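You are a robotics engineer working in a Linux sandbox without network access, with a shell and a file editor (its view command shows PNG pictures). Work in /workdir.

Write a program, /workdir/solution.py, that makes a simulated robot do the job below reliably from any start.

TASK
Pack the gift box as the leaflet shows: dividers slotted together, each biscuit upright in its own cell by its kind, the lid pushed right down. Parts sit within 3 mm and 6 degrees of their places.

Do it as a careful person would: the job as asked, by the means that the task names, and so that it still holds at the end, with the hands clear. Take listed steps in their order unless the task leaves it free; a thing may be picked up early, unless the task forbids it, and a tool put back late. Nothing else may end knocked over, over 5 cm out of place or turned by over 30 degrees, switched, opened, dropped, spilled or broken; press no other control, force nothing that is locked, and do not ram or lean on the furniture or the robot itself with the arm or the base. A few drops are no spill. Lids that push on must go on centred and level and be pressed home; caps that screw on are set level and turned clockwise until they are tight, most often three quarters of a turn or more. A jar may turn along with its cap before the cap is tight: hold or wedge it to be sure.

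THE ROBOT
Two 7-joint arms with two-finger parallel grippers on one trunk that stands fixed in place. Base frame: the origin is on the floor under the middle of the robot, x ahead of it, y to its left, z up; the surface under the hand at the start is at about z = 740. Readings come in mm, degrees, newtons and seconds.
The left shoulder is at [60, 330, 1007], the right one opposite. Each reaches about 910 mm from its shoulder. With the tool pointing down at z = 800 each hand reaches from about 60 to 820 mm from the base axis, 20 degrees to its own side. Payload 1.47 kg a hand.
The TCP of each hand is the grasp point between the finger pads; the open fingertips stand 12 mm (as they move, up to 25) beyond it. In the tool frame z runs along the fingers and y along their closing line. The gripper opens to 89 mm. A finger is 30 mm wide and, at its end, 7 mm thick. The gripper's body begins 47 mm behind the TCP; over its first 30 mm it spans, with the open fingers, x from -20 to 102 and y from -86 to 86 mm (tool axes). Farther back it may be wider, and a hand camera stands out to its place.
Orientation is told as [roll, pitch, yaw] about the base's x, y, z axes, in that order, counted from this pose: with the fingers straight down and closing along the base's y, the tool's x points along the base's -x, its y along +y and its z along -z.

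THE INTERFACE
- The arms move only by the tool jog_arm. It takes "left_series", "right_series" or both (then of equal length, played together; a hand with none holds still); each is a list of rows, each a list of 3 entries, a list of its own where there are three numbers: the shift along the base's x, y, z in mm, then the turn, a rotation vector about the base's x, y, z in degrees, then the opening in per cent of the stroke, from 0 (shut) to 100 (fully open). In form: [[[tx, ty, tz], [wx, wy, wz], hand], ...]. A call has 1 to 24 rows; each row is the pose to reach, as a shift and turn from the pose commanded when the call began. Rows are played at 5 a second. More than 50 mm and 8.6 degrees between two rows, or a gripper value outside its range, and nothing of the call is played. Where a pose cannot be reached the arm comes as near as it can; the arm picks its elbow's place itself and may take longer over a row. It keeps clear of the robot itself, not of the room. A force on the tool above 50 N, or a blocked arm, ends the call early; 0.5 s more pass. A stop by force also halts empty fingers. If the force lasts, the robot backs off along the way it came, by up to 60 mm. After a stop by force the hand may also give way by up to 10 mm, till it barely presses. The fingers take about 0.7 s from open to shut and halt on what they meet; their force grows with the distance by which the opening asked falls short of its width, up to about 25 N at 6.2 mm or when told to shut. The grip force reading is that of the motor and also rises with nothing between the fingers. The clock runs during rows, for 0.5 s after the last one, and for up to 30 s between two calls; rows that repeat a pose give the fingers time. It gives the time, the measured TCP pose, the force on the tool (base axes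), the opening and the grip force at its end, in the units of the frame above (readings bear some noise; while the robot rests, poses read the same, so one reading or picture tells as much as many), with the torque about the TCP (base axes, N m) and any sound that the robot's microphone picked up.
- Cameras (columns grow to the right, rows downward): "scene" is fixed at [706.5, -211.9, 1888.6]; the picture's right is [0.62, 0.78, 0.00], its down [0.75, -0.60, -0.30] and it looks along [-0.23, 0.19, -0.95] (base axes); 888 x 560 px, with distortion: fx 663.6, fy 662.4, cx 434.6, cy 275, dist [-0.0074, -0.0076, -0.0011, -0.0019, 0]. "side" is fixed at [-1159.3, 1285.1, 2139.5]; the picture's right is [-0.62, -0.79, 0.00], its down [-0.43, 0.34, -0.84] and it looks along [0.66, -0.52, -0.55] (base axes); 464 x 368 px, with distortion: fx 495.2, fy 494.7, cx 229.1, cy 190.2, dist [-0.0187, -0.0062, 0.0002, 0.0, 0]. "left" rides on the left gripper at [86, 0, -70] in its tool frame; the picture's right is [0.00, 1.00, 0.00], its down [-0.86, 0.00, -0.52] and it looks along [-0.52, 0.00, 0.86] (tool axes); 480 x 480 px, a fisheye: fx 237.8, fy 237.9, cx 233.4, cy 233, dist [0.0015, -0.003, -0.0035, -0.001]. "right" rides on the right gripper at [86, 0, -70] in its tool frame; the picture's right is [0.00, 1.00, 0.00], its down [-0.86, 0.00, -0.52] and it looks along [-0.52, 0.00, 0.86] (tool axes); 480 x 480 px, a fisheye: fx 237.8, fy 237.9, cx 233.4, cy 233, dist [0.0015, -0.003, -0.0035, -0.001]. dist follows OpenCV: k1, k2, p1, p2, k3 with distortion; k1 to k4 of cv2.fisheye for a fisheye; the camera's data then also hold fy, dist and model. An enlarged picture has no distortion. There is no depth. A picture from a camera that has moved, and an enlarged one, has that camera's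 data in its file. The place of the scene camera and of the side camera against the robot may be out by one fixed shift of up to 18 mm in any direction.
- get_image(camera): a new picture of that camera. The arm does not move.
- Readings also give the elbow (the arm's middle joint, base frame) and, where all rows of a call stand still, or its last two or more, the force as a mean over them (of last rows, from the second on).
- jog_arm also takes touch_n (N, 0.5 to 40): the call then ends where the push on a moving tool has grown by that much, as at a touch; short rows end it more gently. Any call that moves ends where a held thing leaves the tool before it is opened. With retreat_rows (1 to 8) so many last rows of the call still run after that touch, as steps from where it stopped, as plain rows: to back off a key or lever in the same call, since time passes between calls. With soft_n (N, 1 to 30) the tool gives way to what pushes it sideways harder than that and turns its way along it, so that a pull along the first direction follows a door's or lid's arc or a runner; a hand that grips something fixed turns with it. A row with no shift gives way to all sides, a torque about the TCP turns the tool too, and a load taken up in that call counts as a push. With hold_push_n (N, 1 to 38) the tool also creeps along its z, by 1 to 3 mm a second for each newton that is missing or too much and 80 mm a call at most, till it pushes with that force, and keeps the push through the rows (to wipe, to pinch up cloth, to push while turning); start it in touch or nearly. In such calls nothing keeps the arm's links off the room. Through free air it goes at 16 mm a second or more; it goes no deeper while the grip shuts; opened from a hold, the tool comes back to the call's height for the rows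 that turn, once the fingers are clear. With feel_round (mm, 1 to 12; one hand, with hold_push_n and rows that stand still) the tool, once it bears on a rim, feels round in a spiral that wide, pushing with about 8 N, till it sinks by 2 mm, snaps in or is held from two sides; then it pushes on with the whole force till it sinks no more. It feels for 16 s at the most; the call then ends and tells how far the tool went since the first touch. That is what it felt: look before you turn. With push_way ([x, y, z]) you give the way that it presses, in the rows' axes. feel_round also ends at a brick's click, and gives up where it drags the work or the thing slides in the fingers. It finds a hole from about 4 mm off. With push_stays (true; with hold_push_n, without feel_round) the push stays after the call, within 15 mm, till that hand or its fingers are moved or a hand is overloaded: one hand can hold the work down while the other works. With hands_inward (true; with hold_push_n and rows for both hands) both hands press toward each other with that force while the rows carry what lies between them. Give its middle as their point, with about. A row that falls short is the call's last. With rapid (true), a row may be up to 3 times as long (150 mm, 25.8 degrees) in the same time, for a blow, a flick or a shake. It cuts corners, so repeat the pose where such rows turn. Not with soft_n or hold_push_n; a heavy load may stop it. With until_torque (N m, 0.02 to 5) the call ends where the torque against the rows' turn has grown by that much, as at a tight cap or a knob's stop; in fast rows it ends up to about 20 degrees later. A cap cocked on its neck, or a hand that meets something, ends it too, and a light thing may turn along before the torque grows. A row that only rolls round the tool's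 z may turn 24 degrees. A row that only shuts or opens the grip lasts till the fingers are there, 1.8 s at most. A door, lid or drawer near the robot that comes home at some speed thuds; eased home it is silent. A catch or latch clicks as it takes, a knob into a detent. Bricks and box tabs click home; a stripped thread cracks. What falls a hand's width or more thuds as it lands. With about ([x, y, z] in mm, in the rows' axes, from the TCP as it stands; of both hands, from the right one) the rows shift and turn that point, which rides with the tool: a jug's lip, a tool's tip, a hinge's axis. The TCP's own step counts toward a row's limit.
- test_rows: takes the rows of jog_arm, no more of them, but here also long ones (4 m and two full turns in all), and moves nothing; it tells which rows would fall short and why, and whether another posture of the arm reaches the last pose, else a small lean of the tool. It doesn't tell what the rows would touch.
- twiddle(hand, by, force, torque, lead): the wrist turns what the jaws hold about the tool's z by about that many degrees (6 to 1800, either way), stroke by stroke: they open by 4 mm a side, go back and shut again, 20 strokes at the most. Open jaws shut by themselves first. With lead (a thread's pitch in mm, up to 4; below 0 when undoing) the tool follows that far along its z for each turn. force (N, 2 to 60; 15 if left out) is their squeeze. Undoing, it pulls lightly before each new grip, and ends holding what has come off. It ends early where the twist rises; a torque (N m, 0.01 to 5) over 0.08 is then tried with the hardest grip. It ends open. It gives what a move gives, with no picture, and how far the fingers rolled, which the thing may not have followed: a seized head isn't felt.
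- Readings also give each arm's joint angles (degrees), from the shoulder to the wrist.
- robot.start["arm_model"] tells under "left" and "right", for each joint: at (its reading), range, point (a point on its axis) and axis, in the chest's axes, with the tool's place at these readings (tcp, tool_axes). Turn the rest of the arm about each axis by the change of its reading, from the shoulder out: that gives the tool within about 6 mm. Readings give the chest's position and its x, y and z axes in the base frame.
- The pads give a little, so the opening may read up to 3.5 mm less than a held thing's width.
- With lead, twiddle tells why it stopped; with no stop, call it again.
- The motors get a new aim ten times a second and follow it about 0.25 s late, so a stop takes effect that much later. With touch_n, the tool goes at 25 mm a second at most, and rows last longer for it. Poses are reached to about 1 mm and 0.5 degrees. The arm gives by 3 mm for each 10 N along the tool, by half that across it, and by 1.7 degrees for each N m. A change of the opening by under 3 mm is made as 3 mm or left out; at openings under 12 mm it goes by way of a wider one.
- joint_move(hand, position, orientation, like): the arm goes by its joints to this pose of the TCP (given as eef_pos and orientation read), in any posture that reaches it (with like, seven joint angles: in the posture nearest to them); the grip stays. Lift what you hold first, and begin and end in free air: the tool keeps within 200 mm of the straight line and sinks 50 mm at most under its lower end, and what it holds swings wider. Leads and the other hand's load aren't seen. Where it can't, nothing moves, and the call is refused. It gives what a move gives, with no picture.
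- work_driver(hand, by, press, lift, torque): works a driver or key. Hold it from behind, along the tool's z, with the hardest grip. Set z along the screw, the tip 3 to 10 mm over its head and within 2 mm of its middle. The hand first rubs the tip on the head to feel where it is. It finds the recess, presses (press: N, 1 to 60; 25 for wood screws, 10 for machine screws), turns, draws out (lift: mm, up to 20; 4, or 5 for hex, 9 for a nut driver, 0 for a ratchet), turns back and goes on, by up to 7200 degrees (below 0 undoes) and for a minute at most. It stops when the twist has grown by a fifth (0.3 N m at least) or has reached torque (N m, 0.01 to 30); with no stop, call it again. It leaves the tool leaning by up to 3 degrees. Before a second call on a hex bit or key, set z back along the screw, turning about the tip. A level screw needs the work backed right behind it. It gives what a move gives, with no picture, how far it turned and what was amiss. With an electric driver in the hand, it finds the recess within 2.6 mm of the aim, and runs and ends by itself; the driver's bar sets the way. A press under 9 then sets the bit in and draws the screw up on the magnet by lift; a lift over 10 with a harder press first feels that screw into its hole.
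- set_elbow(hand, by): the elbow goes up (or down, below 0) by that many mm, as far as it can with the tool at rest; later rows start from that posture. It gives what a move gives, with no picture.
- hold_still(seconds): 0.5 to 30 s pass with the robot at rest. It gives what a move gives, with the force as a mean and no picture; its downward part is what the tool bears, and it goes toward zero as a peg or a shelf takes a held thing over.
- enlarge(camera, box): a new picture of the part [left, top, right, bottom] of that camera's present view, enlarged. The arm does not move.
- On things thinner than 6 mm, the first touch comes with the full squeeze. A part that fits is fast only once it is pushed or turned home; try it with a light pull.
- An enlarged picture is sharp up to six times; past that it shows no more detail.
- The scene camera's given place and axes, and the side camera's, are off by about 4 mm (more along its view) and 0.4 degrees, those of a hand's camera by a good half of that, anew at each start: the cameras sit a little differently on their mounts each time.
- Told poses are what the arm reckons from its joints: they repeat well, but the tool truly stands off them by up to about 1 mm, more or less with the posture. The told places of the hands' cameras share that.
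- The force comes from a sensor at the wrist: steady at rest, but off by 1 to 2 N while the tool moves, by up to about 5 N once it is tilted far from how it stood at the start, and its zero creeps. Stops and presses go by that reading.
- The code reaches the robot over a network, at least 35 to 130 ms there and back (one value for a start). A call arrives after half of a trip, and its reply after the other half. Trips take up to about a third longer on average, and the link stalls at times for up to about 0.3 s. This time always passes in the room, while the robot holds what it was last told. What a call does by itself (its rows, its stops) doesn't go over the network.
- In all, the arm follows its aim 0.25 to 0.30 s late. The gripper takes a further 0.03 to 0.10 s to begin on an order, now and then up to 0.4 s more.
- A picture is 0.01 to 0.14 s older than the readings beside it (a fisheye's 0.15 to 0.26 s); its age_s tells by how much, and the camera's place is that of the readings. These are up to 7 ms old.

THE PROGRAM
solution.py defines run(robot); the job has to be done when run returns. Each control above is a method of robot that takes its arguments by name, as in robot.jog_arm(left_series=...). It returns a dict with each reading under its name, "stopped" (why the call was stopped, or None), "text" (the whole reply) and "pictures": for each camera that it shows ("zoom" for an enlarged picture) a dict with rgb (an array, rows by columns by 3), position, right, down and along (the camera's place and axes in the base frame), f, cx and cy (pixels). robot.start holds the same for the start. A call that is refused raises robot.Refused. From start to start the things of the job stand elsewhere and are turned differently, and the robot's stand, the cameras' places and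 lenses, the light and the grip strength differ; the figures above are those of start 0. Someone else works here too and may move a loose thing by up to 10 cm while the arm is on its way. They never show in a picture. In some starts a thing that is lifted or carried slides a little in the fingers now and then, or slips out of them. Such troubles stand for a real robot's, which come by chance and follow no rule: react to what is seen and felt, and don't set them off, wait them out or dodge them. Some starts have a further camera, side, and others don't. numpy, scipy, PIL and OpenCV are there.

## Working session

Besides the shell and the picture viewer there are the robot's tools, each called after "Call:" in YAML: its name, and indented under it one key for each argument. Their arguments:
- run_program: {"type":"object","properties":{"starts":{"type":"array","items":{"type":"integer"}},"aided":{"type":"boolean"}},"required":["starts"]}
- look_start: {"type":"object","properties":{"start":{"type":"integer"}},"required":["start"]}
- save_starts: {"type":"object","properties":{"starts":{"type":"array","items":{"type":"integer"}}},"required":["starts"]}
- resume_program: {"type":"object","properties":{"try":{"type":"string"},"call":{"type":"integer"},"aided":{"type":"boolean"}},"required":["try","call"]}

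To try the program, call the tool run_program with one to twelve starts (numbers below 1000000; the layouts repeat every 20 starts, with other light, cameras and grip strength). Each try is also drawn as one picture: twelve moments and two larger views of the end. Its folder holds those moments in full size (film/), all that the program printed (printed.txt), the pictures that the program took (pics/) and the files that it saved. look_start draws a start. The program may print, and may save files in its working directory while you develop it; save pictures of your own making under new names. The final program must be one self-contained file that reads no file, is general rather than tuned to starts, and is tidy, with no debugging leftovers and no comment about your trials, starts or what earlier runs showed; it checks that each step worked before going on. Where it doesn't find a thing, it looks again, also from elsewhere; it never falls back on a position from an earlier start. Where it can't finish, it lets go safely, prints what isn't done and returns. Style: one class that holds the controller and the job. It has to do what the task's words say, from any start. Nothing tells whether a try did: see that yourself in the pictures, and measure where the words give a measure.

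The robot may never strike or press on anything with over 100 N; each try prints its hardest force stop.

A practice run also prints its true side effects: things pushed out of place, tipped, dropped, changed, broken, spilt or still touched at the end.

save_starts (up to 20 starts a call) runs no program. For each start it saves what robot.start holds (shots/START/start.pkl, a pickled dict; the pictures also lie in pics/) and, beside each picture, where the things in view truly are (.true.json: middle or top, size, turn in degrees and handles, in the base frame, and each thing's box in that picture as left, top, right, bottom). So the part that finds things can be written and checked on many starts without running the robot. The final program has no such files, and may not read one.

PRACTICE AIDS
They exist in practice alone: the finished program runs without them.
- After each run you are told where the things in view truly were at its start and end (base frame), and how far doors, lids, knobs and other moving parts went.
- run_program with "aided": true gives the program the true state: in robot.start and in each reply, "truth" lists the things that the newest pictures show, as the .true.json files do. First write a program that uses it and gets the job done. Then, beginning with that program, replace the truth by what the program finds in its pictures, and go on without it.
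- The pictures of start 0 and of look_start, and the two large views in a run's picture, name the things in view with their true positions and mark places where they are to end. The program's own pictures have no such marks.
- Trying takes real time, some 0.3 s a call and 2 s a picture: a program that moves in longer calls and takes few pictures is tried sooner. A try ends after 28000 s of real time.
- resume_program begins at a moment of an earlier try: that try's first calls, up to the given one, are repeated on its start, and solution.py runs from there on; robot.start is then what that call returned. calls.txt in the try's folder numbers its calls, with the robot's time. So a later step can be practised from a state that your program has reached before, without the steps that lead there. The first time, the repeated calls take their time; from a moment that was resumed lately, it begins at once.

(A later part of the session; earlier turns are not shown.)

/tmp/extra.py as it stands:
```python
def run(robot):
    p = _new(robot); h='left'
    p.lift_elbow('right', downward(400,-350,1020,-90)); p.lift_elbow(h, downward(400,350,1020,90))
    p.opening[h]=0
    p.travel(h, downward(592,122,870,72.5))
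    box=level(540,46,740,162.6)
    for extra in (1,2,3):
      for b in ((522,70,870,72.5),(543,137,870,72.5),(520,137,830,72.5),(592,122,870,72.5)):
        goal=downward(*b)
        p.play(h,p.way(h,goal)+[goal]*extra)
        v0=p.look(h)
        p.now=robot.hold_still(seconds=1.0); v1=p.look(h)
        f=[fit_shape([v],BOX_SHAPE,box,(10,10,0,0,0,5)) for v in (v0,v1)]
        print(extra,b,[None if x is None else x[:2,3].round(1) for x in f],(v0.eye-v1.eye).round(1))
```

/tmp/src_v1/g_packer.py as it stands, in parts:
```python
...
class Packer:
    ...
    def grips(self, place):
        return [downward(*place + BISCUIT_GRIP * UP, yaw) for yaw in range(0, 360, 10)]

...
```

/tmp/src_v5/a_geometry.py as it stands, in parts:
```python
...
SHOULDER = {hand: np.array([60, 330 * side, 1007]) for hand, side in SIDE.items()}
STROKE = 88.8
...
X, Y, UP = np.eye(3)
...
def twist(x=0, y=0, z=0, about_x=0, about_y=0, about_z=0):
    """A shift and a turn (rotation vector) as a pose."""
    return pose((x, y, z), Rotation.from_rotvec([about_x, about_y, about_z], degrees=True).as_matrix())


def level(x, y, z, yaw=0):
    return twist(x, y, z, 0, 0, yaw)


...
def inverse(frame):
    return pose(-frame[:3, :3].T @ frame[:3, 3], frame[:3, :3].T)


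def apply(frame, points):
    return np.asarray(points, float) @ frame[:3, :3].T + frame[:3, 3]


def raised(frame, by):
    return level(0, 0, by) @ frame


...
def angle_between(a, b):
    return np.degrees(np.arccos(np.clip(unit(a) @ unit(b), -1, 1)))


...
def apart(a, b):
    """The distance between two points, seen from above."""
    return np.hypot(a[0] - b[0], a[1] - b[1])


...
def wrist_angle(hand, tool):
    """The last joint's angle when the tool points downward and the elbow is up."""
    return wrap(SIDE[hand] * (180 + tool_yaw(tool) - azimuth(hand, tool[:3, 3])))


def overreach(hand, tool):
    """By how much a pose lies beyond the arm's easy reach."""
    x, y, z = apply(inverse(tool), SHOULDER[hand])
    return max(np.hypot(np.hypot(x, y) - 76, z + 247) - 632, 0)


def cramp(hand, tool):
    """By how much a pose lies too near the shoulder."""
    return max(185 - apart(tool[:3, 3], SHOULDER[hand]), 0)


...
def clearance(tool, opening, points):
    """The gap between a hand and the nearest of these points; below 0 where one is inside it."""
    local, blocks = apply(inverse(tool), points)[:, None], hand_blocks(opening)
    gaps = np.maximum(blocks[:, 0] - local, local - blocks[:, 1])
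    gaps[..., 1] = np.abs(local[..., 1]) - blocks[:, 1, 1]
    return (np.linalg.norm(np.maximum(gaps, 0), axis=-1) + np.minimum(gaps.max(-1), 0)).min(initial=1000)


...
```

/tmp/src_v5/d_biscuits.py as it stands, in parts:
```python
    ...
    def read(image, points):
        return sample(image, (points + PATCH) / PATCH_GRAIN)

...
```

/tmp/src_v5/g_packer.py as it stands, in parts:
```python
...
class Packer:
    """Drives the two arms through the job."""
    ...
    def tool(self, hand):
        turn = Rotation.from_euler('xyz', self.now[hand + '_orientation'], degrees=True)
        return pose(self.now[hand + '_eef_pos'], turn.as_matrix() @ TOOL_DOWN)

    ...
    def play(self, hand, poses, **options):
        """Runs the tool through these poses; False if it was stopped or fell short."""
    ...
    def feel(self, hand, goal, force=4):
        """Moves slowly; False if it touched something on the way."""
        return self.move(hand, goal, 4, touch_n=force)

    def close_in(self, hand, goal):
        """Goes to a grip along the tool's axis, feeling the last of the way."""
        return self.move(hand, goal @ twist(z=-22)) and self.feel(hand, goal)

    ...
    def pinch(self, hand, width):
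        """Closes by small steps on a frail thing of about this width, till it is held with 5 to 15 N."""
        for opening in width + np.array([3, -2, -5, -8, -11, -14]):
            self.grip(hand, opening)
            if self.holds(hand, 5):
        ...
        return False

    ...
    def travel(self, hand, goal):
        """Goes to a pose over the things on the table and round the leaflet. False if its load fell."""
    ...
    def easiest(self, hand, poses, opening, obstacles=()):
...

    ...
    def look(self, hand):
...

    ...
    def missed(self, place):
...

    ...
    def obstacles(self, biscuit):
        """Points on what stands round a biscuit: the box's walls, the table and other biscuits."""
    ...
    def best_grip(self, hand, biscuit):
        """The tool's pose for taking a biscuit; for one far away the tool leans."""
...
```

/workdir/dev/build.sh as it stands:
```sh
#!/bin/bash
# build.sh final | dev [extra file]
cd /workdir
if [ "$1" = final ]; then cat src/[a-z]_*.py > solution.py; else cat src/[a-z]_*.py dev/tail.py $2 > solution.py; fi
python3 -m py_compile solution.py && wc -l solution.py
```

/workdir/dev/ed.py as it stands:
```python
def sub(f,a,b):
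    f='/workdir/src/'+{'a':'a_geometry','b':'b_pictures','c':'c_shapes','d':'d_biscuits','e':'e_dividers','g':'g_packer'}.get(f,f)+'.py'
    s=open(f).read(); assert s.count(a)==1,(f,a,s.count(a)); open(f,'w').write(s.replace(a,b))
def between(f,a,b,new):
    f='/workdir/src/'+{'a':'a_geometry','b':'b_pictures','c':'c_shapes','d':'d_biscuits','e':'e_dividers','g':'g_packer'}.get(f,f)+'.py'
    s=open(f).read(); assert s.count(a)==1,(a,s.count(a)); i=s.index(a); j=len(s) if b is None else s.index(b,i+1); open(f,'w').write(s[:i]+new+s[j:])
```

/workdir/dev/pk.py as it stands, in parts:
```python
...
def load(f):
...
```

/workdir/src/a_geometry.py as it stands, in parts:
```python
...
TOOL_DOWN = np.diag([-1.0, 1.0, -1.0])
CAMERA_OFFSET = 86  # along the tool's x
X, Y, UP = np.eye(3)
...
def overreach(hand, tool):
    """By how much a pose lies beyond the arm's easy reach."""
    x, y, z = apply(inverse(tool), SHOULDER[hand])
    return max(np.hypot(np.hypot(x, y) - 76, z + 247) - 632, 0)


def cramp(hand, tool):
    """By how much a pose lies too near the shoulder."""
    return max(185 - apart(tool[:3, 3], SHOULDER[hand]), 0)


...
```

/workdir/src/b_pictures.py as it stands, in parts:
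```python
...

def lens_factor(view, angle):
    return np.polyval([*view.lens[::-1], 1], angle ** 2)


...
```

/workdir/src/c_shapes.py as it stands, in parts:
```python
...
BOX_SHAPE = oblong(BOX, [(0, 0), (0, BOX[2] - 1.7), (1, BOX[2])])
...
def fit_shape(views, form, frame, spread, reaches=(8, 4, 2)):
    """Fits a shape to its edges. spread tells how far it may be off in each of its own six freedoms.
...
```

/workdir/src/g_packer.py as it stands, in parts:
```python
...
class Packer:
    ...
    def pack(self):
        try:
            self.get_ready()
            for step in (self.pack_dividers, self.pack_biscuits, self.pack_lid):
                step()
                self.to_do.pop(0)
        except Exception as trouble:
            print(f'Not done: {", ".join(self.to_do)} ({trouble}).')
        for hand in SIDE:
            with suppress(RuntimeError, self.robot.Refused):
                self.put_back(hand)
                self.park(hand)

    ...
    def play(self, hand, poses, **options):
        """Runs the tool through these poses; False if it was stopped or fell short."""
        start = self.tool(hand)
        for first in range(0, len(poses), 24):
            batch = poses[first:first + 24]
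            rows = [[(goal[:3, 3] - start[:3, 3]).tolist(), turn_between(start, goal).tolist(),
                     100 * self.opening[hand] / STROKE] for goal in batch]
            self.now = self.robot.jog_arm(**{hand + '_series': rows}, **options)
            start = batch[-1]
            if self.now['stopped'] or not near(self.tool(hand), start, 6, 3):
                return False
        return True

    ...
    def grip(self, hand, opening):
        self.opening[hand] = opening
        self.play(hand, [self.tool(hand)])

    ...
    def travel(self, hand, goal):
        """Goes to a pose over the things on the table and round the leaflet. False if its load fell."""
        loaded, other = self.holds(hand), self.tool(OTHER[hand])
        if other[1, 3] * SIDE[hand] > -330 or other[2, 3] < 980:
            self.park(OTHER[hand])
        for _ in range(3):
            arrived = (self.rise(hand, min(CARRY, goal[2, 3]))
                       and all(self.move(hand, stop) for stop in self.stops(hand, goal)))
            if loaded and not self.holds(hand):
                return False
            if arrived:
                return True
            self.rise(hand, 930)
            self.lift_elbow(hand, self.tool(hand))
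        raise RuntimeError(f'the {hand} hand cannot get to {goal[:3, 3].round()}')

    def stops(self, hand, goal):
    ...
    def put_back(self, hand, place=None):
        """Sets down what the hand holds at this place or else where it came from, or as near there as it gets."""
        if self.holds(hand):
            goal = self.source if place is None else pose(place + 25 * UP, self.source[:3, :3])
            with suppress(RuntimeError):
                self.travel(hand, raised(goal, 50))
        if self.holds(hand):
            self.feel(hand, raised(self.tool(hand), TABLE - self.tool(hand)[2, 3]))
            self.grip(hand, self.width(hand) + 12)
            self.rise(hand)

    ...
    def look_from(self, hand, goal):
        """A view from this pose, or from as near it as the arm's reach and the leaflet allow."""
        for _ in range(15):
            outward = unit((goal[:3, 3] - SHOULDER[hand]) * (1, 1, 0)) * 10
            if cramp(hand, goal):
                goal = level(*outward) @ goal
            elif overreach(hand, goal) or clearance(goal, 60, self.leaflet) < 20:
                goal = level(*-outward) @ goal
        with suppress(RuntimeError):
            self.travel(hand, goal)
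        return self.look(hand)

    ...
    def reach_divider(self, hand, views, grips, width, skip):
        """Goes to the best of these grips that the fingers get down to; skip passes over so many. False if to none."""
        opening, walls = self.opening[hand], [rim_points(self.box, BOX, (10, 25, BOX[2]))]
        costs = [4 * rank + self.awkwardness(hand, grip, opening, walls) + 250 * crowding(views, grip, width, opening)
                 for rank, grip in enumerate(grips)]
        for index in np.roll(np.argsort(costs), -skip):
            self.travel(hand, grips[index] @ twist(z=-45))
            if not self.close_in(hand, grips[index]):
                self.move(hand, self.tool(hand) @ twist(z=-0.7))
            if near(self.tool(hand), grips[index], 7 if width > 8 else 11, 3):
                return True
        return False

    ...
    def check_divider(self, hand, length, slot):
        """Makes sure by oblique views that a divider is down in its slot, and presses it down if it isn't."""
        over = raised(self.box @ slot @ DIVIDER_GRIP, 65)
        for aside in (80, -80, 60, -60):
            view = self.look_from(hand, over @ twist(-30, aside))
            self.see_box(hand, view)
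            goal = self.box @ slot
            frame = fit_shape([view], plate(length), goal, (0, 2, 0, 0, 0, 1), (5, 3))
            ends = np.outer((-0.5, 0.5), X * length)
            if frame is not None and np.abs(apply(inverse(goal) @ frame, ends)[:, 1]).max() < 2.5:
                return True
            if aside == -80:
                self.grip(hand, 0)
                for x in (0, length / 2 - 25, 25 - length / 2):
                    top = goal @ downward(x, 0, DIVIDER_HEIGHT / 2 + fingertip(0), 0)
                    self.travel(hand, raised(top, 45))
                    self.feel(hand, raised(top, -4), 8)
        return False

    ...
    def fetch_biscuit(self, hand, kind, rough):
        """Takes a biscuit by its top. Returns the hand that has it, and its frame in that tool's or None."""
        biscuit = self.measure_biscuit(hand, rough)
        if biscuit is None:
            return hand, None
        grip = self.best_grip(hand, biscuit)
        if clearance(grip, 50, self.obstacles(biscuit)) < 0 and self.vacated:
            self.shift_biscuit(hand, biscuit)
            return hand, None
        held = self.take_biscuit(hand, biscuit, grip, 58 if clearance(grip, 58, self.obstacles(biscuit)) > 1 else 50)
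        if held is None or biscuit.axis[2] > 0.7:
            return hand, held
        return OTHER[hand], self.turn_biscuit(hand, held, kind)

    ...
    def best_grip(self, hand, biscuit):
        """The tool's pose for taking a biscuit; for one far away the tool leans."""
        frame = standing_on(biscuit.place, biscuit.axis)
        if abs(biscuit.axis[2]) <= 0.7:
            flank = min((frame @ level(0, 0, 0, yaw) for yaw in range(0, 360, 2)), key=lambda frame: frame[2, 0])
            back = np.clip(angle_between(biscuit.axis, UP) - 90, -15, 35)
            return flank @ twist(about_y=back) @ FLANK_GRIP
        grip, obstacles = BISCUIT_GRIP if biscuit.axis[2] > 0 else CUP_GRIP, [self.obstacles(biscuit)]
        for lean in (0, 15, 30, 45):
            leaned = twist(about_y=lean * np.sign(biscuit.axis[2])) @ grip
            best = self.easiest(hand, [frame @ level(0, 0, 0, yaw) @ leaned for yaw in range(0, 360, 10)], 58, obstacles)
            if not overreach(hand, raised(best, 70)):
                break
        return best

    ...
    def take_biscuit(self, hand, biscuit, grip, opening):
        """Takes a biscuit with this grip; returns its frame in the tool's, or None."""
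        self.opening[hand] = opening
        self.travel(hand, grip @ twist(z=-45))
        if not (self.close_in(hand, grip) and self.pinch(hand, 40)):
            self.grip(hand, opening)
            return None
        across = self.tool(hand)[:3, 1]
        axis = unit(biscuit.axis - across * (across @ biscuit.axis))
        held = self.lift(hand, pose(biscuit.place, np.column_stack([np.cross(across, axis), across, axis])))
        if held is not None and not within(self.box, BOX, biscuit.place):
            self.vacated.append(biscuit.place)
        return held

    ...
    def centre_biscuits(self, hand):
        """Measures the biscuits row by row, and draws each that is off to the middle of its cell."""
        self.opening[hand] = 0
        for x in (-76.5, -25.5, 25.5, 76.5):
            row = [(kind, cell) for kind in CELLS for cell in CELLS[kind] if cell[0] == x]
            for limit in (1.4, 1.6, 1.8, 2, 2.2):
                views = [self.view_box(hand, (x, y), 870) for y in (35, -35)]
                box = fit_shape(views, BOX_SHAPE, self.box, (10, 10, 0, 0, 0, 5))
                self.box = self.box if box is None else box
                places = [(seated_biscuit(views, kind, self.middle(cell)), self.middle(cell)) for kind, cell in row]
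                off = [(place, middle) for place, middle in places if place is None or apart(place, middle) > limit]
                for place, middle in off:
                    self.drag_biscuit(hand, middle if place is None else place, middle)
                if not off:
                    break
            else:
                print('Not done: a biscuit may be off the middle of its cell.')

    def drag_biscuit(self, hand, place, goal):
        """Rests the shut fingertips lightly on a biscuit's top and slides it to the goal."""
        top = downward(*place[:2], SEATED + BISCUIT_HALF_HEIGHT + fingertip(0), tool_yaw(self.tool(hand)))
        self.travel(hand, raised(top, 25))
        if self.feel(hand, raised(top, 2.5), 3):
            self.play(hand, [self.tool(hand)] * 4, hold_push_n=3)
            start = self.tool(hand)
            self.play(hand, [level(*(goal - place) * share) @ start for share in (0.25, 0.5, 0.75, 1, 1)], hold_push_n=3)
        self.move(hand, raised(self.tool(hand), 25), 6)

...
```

View /workdir/runs/024_start136/film.png

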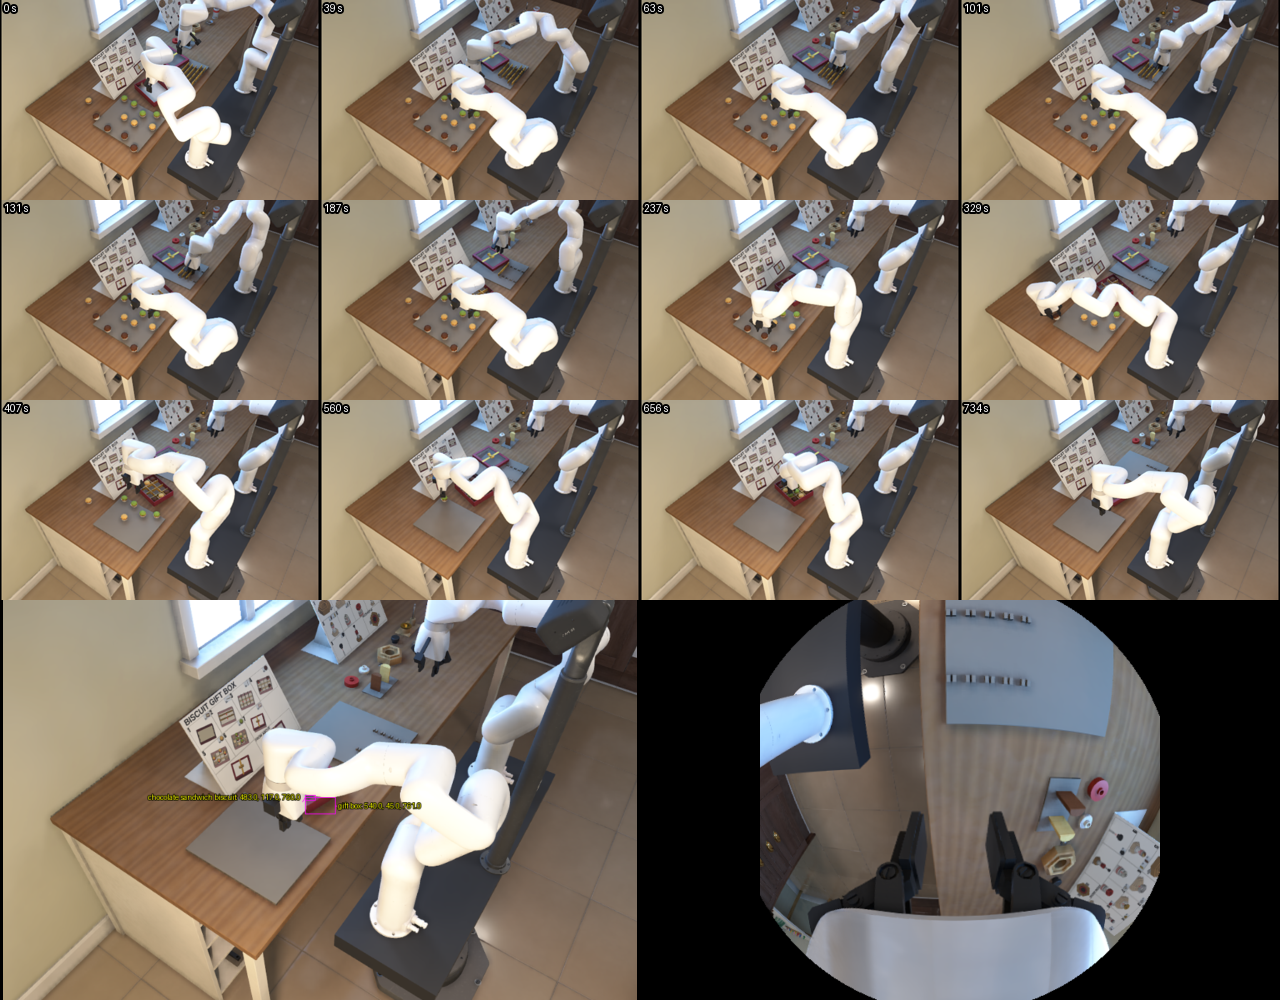

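```bash
cd /workdir && cat > /tmp/t.py <<'E'
exec(open('/workdir/dev/ed.py').read())
sub('a','''    """By how much a pose lies too near the shoulder."""
    return max(185 - apart(tool[:3, 3], SHOULDER[hand]), 0)''','''    """By how much a pose brings the wrist too near the shoulder."""
    return max(185 - apart(apply(tool, (0, 0, -WRIST)), SHOULDER[hand]), 0)''')
sub('a',"z + 247)","z + WRIST)")
sub('a',"CAMERA_OFFSET = 86","WRIST = 247  # behind the TCP\nCAMERA_OFFSET = 86")
sub('g',"        self.opening[hand] = opening\n        self.play(hand, [self.tool(hand)])","        self.opening[hand] = min(opening, STROKE)\n        self.play(hand, [self.tool(hand)])")
sub('g',"and round the leaflet. False if its load fell.","and round the leaflet. False if it can't, or its load fell.")
sub('g',"        raise RuntimeError(f'the {hand} hand cannot get to {goal[:3, 3].round()}')\n","        return False\n")
sub('g',"""            with suppress(RuntimeError):
                self.travel(hand, raised(goal, 50))
""","""            self.travel(hand, raised(goal, 50))
""")
sub('g',"""        with suppress(RuntimeError):
            self.travel(hand, goal)
        return self.look(hand)""","""        self.travel(hand, goal)
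        return self.look(hand)""")
sub('g',"with suppress(RuntimeError, self.robot.Refused):","with suppress(self.robot.Refused):")
sub('g',"""            self.travel(hand, grips[index] @ twist(z=-45))
            if not self.close_in(hand, grips[index]):
""","""            if self.travel(hand, grips[index] @ twist(z=-45)) and not self.close_in(hand, grips[index]):
""")
sub('g',"""                    self.travel(hand, raised(top, 45))
                    self.feel(hand, raised(top, -4), 8)
""","""                    if self.travel(hand, raised(top, 45)):
                        self.feel(hand, raised(top, -4), 8)
""")
sub('g',"""        self.travel(hand, grip @ twist(z=-45))
        if not (self.close_in(hand, grip) and self.pinch(hand, 40)):""","""        if not (self.travel(hand, grip @ twist(z=-45)) and self.close_in(hand, grip) and self.pinch(hand, 40)):""")
sub('g',"""        self.travel(hand, raised(top, 25))
        if self.feel(hand, raised(top, 2.5), 3):""","""        if self.travel(hand, raised(top, 25)) and self.feel(hand, raised(top, 2.5), 3):""")
sub('g',"""        if clearance(grip, 50, self.obstacles(biscuit)) < 0 and self.vacated:
""","""        tight = clearance(grip, 50, self.obstacles(biscuit)) < 0 or cramp(hand, grip) > 20
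        if self.vacated and (tight or self.missed(rough.place) % 4 == 3):
""")
sub('g','''for taking a biscuit; for one far away the tool leans."""''','''for taking a biscuit; where the arm's reach asks for it, the tool leans."""''')
sub('g',"""            leaned = twist(about_y=lean * np.sign(biscuit.axis[2])) @ grip
            best = self.easiest(hand, [frame @ level(0, 0, 0, yaw) @ leaned for yaw in range(0, 360, 10)], 58, obstacles)
            if not overreach(hand, raised(best, 70)):
""","""            grips = [frame @ level(0, 0, 0, yaw) @ twist(about_y=way) @ grip
                     for yaw in range(0, 360, 10) for way in {lean, -lean}]
            best = self.easiest(hand, grips, 58, obstacles)
            if not overreach(hand, raised(best, 70)) and not cramp(hand, best @ twist(z=-45)):
""")
sub('g',"""                box = fit_shape(views, BOX_SHAPE, self.box, (10, 10, 0, 0, 0, 5))
                self.box = self.box if box is None else box
""","""                align(views[0], self.box)
""")
sub('g',"(1.4, 1.6, 1.8, 2, 2.2)","(1.3, 1.5, 1.7, 1.9, 2.1)")
sub('b','''def lens_factor(view, angle):''','''def align(view, box):
    """Corrects a view's camera so that the box, as measured in that view, comes to lie in this frame."""
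    view.camera = box @ inverse(view.box) @ view.camera
    view.eye = view.camera[:3, 3]


def lens_factor(view, angle):''')
E
python3 /tmp/t.py && python3 dev/names.py; grep -n "cramp" src/*.py; cat dev/x_drops.py dev/p_div.py dev/p_bis.py
```

```text
unused local hand_points shares
unused local make_view side
unused local make_view part
unused local trace lines
unused local fit_shape reach
unused local errors moved
unused local fit_mount reach
unused local errors mount
unused local errors frame
unused local blobs labels
unused local blobs stats
unused local face_on smooth
unused local seated_biscuit top
unused local seek_dividers pieces
unused local slot_depth spots
unused local slot_depth side
unused local slot_depth x
unused local stops front
unused local calibrate x
unused local calibrate y
unused local reach_divider opening
unused local reach_divider walls
unused local scoop_divider grip
unused local best_grip leaned
unused local measure_biscuit over
unused local shift_biscuit tips
unused local turn_biscuit view
unused local centre_biscuits x
unused local centre_biscuits limit
unused local drag_biscuit start
unused local run box
unused _LAST
unused _sys
longest line 283
src/a_geometry.py:153:def cramp(hand, tool):
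src/g_packer.py:158:                + overreach(hand, raised(tool, max(CARRY - tool[2, 3], 0))) + cramp(hand, tool) / 3)
src/g_packer.py:233:            if cramp(hand, goal):
src/g_packer.py:549:        tight = clearance(grip, 50, self.obstacles(biscuit)) < 0 or cramp(hand, grip) > 20
src/g_packer.py:576:            if not overreach(hand, raised(best, 70)) and not cramp(hand, best @ twist(z=-45)):


_BOXES = [(531,58),(475,105),(475,91),(484,-52),(452,55),(512,45),(503,29),(506,16),(430,90),(572,84),(581,-1),(535,14),(485,6),(423,53),(553,107),(537,-21),(538,48),(485,-59),(477,-34),(506,102)]
def _layout(p):
    c = [t['centre'] for t in p.now['truth'] if t['name'] == 'gift box'][0]
    return int(np.argmin([apart(c, b) for b in _BOXES]))
_PLAN = {}      # (stage, count of lifts in that stage) -> share of the carry, or -1 for the lift
_COUNT = {}
_DUE = [None]
_ga = _Robot.__getattr__
def _getattr(s, n):
    g = _ga(s, n)
    if n != 'jog_arm': return g
    def h(**k):
        p = _P[0]; hand = 'left' if 'left_series' in k else 'right'; rows = k[hand + '_series']
        if _DUE[0] is None or _DUE[0][0] != hand or not p.holds(hand) or len(rows) < 3 or 'touch_n' in k: return g(**k)
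        share = _DUE[0][1]; _DUE[0] = None
        i = min(int(round(share * (len(rows) - 2))), len(rows) - 2, 20); wide = 100 * (p.width(hand) + 6) / STROKE
        k[hand + '_series'] = rows[:i] + [[*r[:2], wide] for r in rows[i:i + 2]] + [[*rows[i + 1][:2], wide], rows[i + 1]]
        r = g(**k); r = dict(r); r['stopped'] = 'injected drop'; _log('DROP', hand, share, r[hand + '_eef_pos'])
        return r
    return h
_Robot.__getattr__ = _getattr
_lift = Packer.lift
def _lift2(s, hand, part, height=CARRY):
    stage = s.to_do[0]; c = _COUNT[stage] = _COUNT.get(stage, 0) + 1
    share = _PLAN.get((stage, c))
    if share is not None and share < 0: _DUE[0] = (hand, -share)
    r = _lift(s, hand, part, height)
    _DUE[0] = (hand, share) if share is not None and share >= 0 and r is not None else None
    return r
Packer.lift = _lift2
def run(robot):
    p = _new(robot); n = _layout(p); _log('LAYOUT', n)
    plans = [{1: -0.3, 5: 0.5}, {2: -0.6, 6: -0.3}, {1: 0.3, 6: 0.8}, {2: 0.6, 5: -0.01}, {3: -0.5}, {3: 1.0}, {1: 1.0}, {4: 0.4}, {2: 0.85}, {5: 0.9}, {1: -0.01, 4: 0.15}, {4: -0.8}]
    for c, share in plans[n % 12].items(): _PLAN['dividers', c] = share
    p.pack_biscuits = p.pack_lid = lambda: None
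    p.pack()
def run(robot):
    p = _new(robot); n = _layout(p); _log('LAYOUT', n)
    plans = {0: {2: -0.5, 6: 0.8}, 1: {5: 0.3, 9: 1.0}, 3: {3: 0.6, 11: 0.85}, 4: {1: 0.9, 7: -0.8}, 8: {6: 0.5, 12: 0.7}, 12: {4: 0.75, 10: 0.95}}
    for c, share in plans.get(n, {}).items(): _PLAN['biscuits', c] = share
    lids = {0: -0.5, 1: 0.5, 3: 1.0, 4: 0.8, 8: 0.25}
    if n in lids: _PLAN['lid', 1] = lids[n]
    p.pack()
```

```bash
cd /workdir && cat > /tmp/t.py <<'E'
exec(open('/workdir/dev/lab.py').read()); exec(open('/workdir/src/g_packer.py').read())
d=pickle.load(open('runs/024_start132/v63.pkl','rb'))
p=Packer(SimpleNamespace(start=d['now'])); p.box=d['box']; p.leaflet=d['leaflet']
for place in ((284,376,762),(250,330,762),(740,116,760),(500,300,762)):
  for az in (180,90,0,270):
    for tilt in (33,147):
        ax=(np.sin(np.radians(tilt))*np.cos(np.radians(az)),np.sin(np.radians(tilt))*np.sin(np.radians(az)),np.cos(np.radians(tilt)))
        b=SimpleNamespace(place=np.array(place,float),axis=np.array(ax),others=[]); t=time.time()
        g=p.best_grip('left',b); print(place,az,tilt,'tool tilt %.0f lean %.0f wrist %.0f cramp %.0f over %.0f clear %.0f'%(angle_between(g[:3,2],-UP),min(angle_between(g[:3,2],ax),angle_between(-g[:3,2],ax)),wrist_angle('left',g),cramp('left',g@twist(z=-45)),overreach('left',raised(g,70)),clearance(g,50,p.obstacles(b))),round(time.time()-t,1))
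E
python3 /tmp/t.py
```

```text
(284, 376, 762) 180 33 tool tilt 15 lean 30 wrist -36 cramp 0 over 0 clear 15 0.4
(284, 376, 762) 180 147 tool tilt 33 lean 0 wrist -20 cramp 0 over 0 clear 13 0.1
(284, 376, 762) 90 33 tool tilt 33 lean 0 wrist -97 cramp 0 over 0 clear 13 0.1
(284, 376, 762) 90 147 tool tilt 33 lean 0 wrist -95 cramp 0 over 0 clear 14 0.1
(284, 376, 762) 0 33 tool tilt 33 lean 0 wrist -20 cramp 0 over 0 clear 13 0.1
(284, 376, 762) 0 147 tool tilt 15 lean 30 wrist -36 cramp 0 over 0 clear 15 0.4
(284, 376, 762) 270 33 tool tilt 33 lean 0 wrist -95 cramp 0 over 0 clear 14 0.1
(284, 376, 762) 270 147 tool tilt 33 lean 0 wrist -97 cramp 0 over 0 clear 13 0.1
(250, 330, 762) 180 33 tool tilt 17 lean 45 wrist -14 cramp 0 over 0 clear 15 0.5
(250, 330, 762) 180 147 tool tilt 33 lean 0 wrist -9 cramp 0 over 0 clear 13 0.1
(250, 330, 762) 90 33 tool tilt 33 lean 0 wrist -86 cramp 0 over 0 clear 13 0.1
(250, 330, 762) 90 147 tool tilt 33 lean 0 wrist -83 cramp 0 over 0 clear 14 0.1
(250, 330, 762) 0 33 tool tilt 33 lean 0 wrist -9 cramp 0 over 0 clear 13 0.1
(250, 330, 762) 0 147 tool tilt 17 lean 45 wrist -14 cramp 0 over 0 clear 15 0.5
(250, 330, 762) 270 33 tool tilt 33 lean 0 wrist -83 cramp 0 over 0 clear 14 0.1
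(250, 330, 762) 270 147 tool tilt 33 lean 0 wrist -86 cramp 0 over 0 clear 13 0.1
(740, 116, 760) 180 33 tool tilt 33 lean 0 wrist -142 cramp 0 over 0 clear 7 0.1
(740, 116, 760) 180 147 tool tilt 14 lean 45 wrist -154 cramp 0 over 0 clear 15 0.5
(740, 116, 760) 90 33 tool tilt 33 lean 0 wrist -146 cramp 0 over 0 clear 3 0.1
(740, 116, 760) 90 147 tool tilt 27 lean 30 wrist 155 cramp 0 over 0 clear 6 0.4
(740, 116, 760) 0 33 tool tilt 14 lean 45 wrist -154 cramp 0 over 0 clear 15 0.5
(740, 116, 760) 0 147 tool tilt 33 lean 0 wrist -142 cramp 0 over 0 clear 7 0.1
(740, 116, 760) 270 33 tool tilt 27 lean 30 wrist 155 cramp 0 over 0 clear 6 0.4
(740, 116, 760) 270 147 tool tilt 33 lean 0 wrist -146 cramp 0 over 0 clear 3 0.1
(500, 300, 762) 180 33 tool tilt 33 lean 0 wrist -5 cramp 0 over 0 clear 13 0.1
(500, 300, 762) 180 147 tool tilt 33 lean 0 wrist -5 cramp 0 over 0 clear 13 0.1
(500, 300, 762) 90 33 tool tilt 33 lean 0 wrist -80 cramp 0 over 0 clear 13 0.1
(500, 300, 762) 90 147 tool tilt 33 lean 0 wrist -81 cramp 0 over 0 clear 14 0.1
(500, 300, 762) 0 33 tool tilt 33 lean 0 wrist -5 cramp 0 over 0 clear 13 0.1
(500, 300, 762) 0 147 tool tilt 33 lean 0 wrist -5 cramp 0 over 0 clear 13 0.1
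(500, 300, 762) 270 33 tool tilt 33 lean 0 wrist -81 cramp 0 over 0 clear 14 0.1
(500, 300, 762) 270 147 tool tilt 33 lean 0 wrist -80 cramp 0 over 0 clear 13 0.1
```

```bash
cd /workdir && grep -v "p.pack_biscuits = " dev/p_div.py > dev/p_div_full.py && cat dev/x_drops.py dev/p_div_full.py > /tmp/extra.py && dev/build.sh final && python3 dev/names.py | grep -v "unused local"; dev/build.sh dev /tmp/extra.py
```

```text
1470 solution.py
longest line 126
1584 solution.py
```

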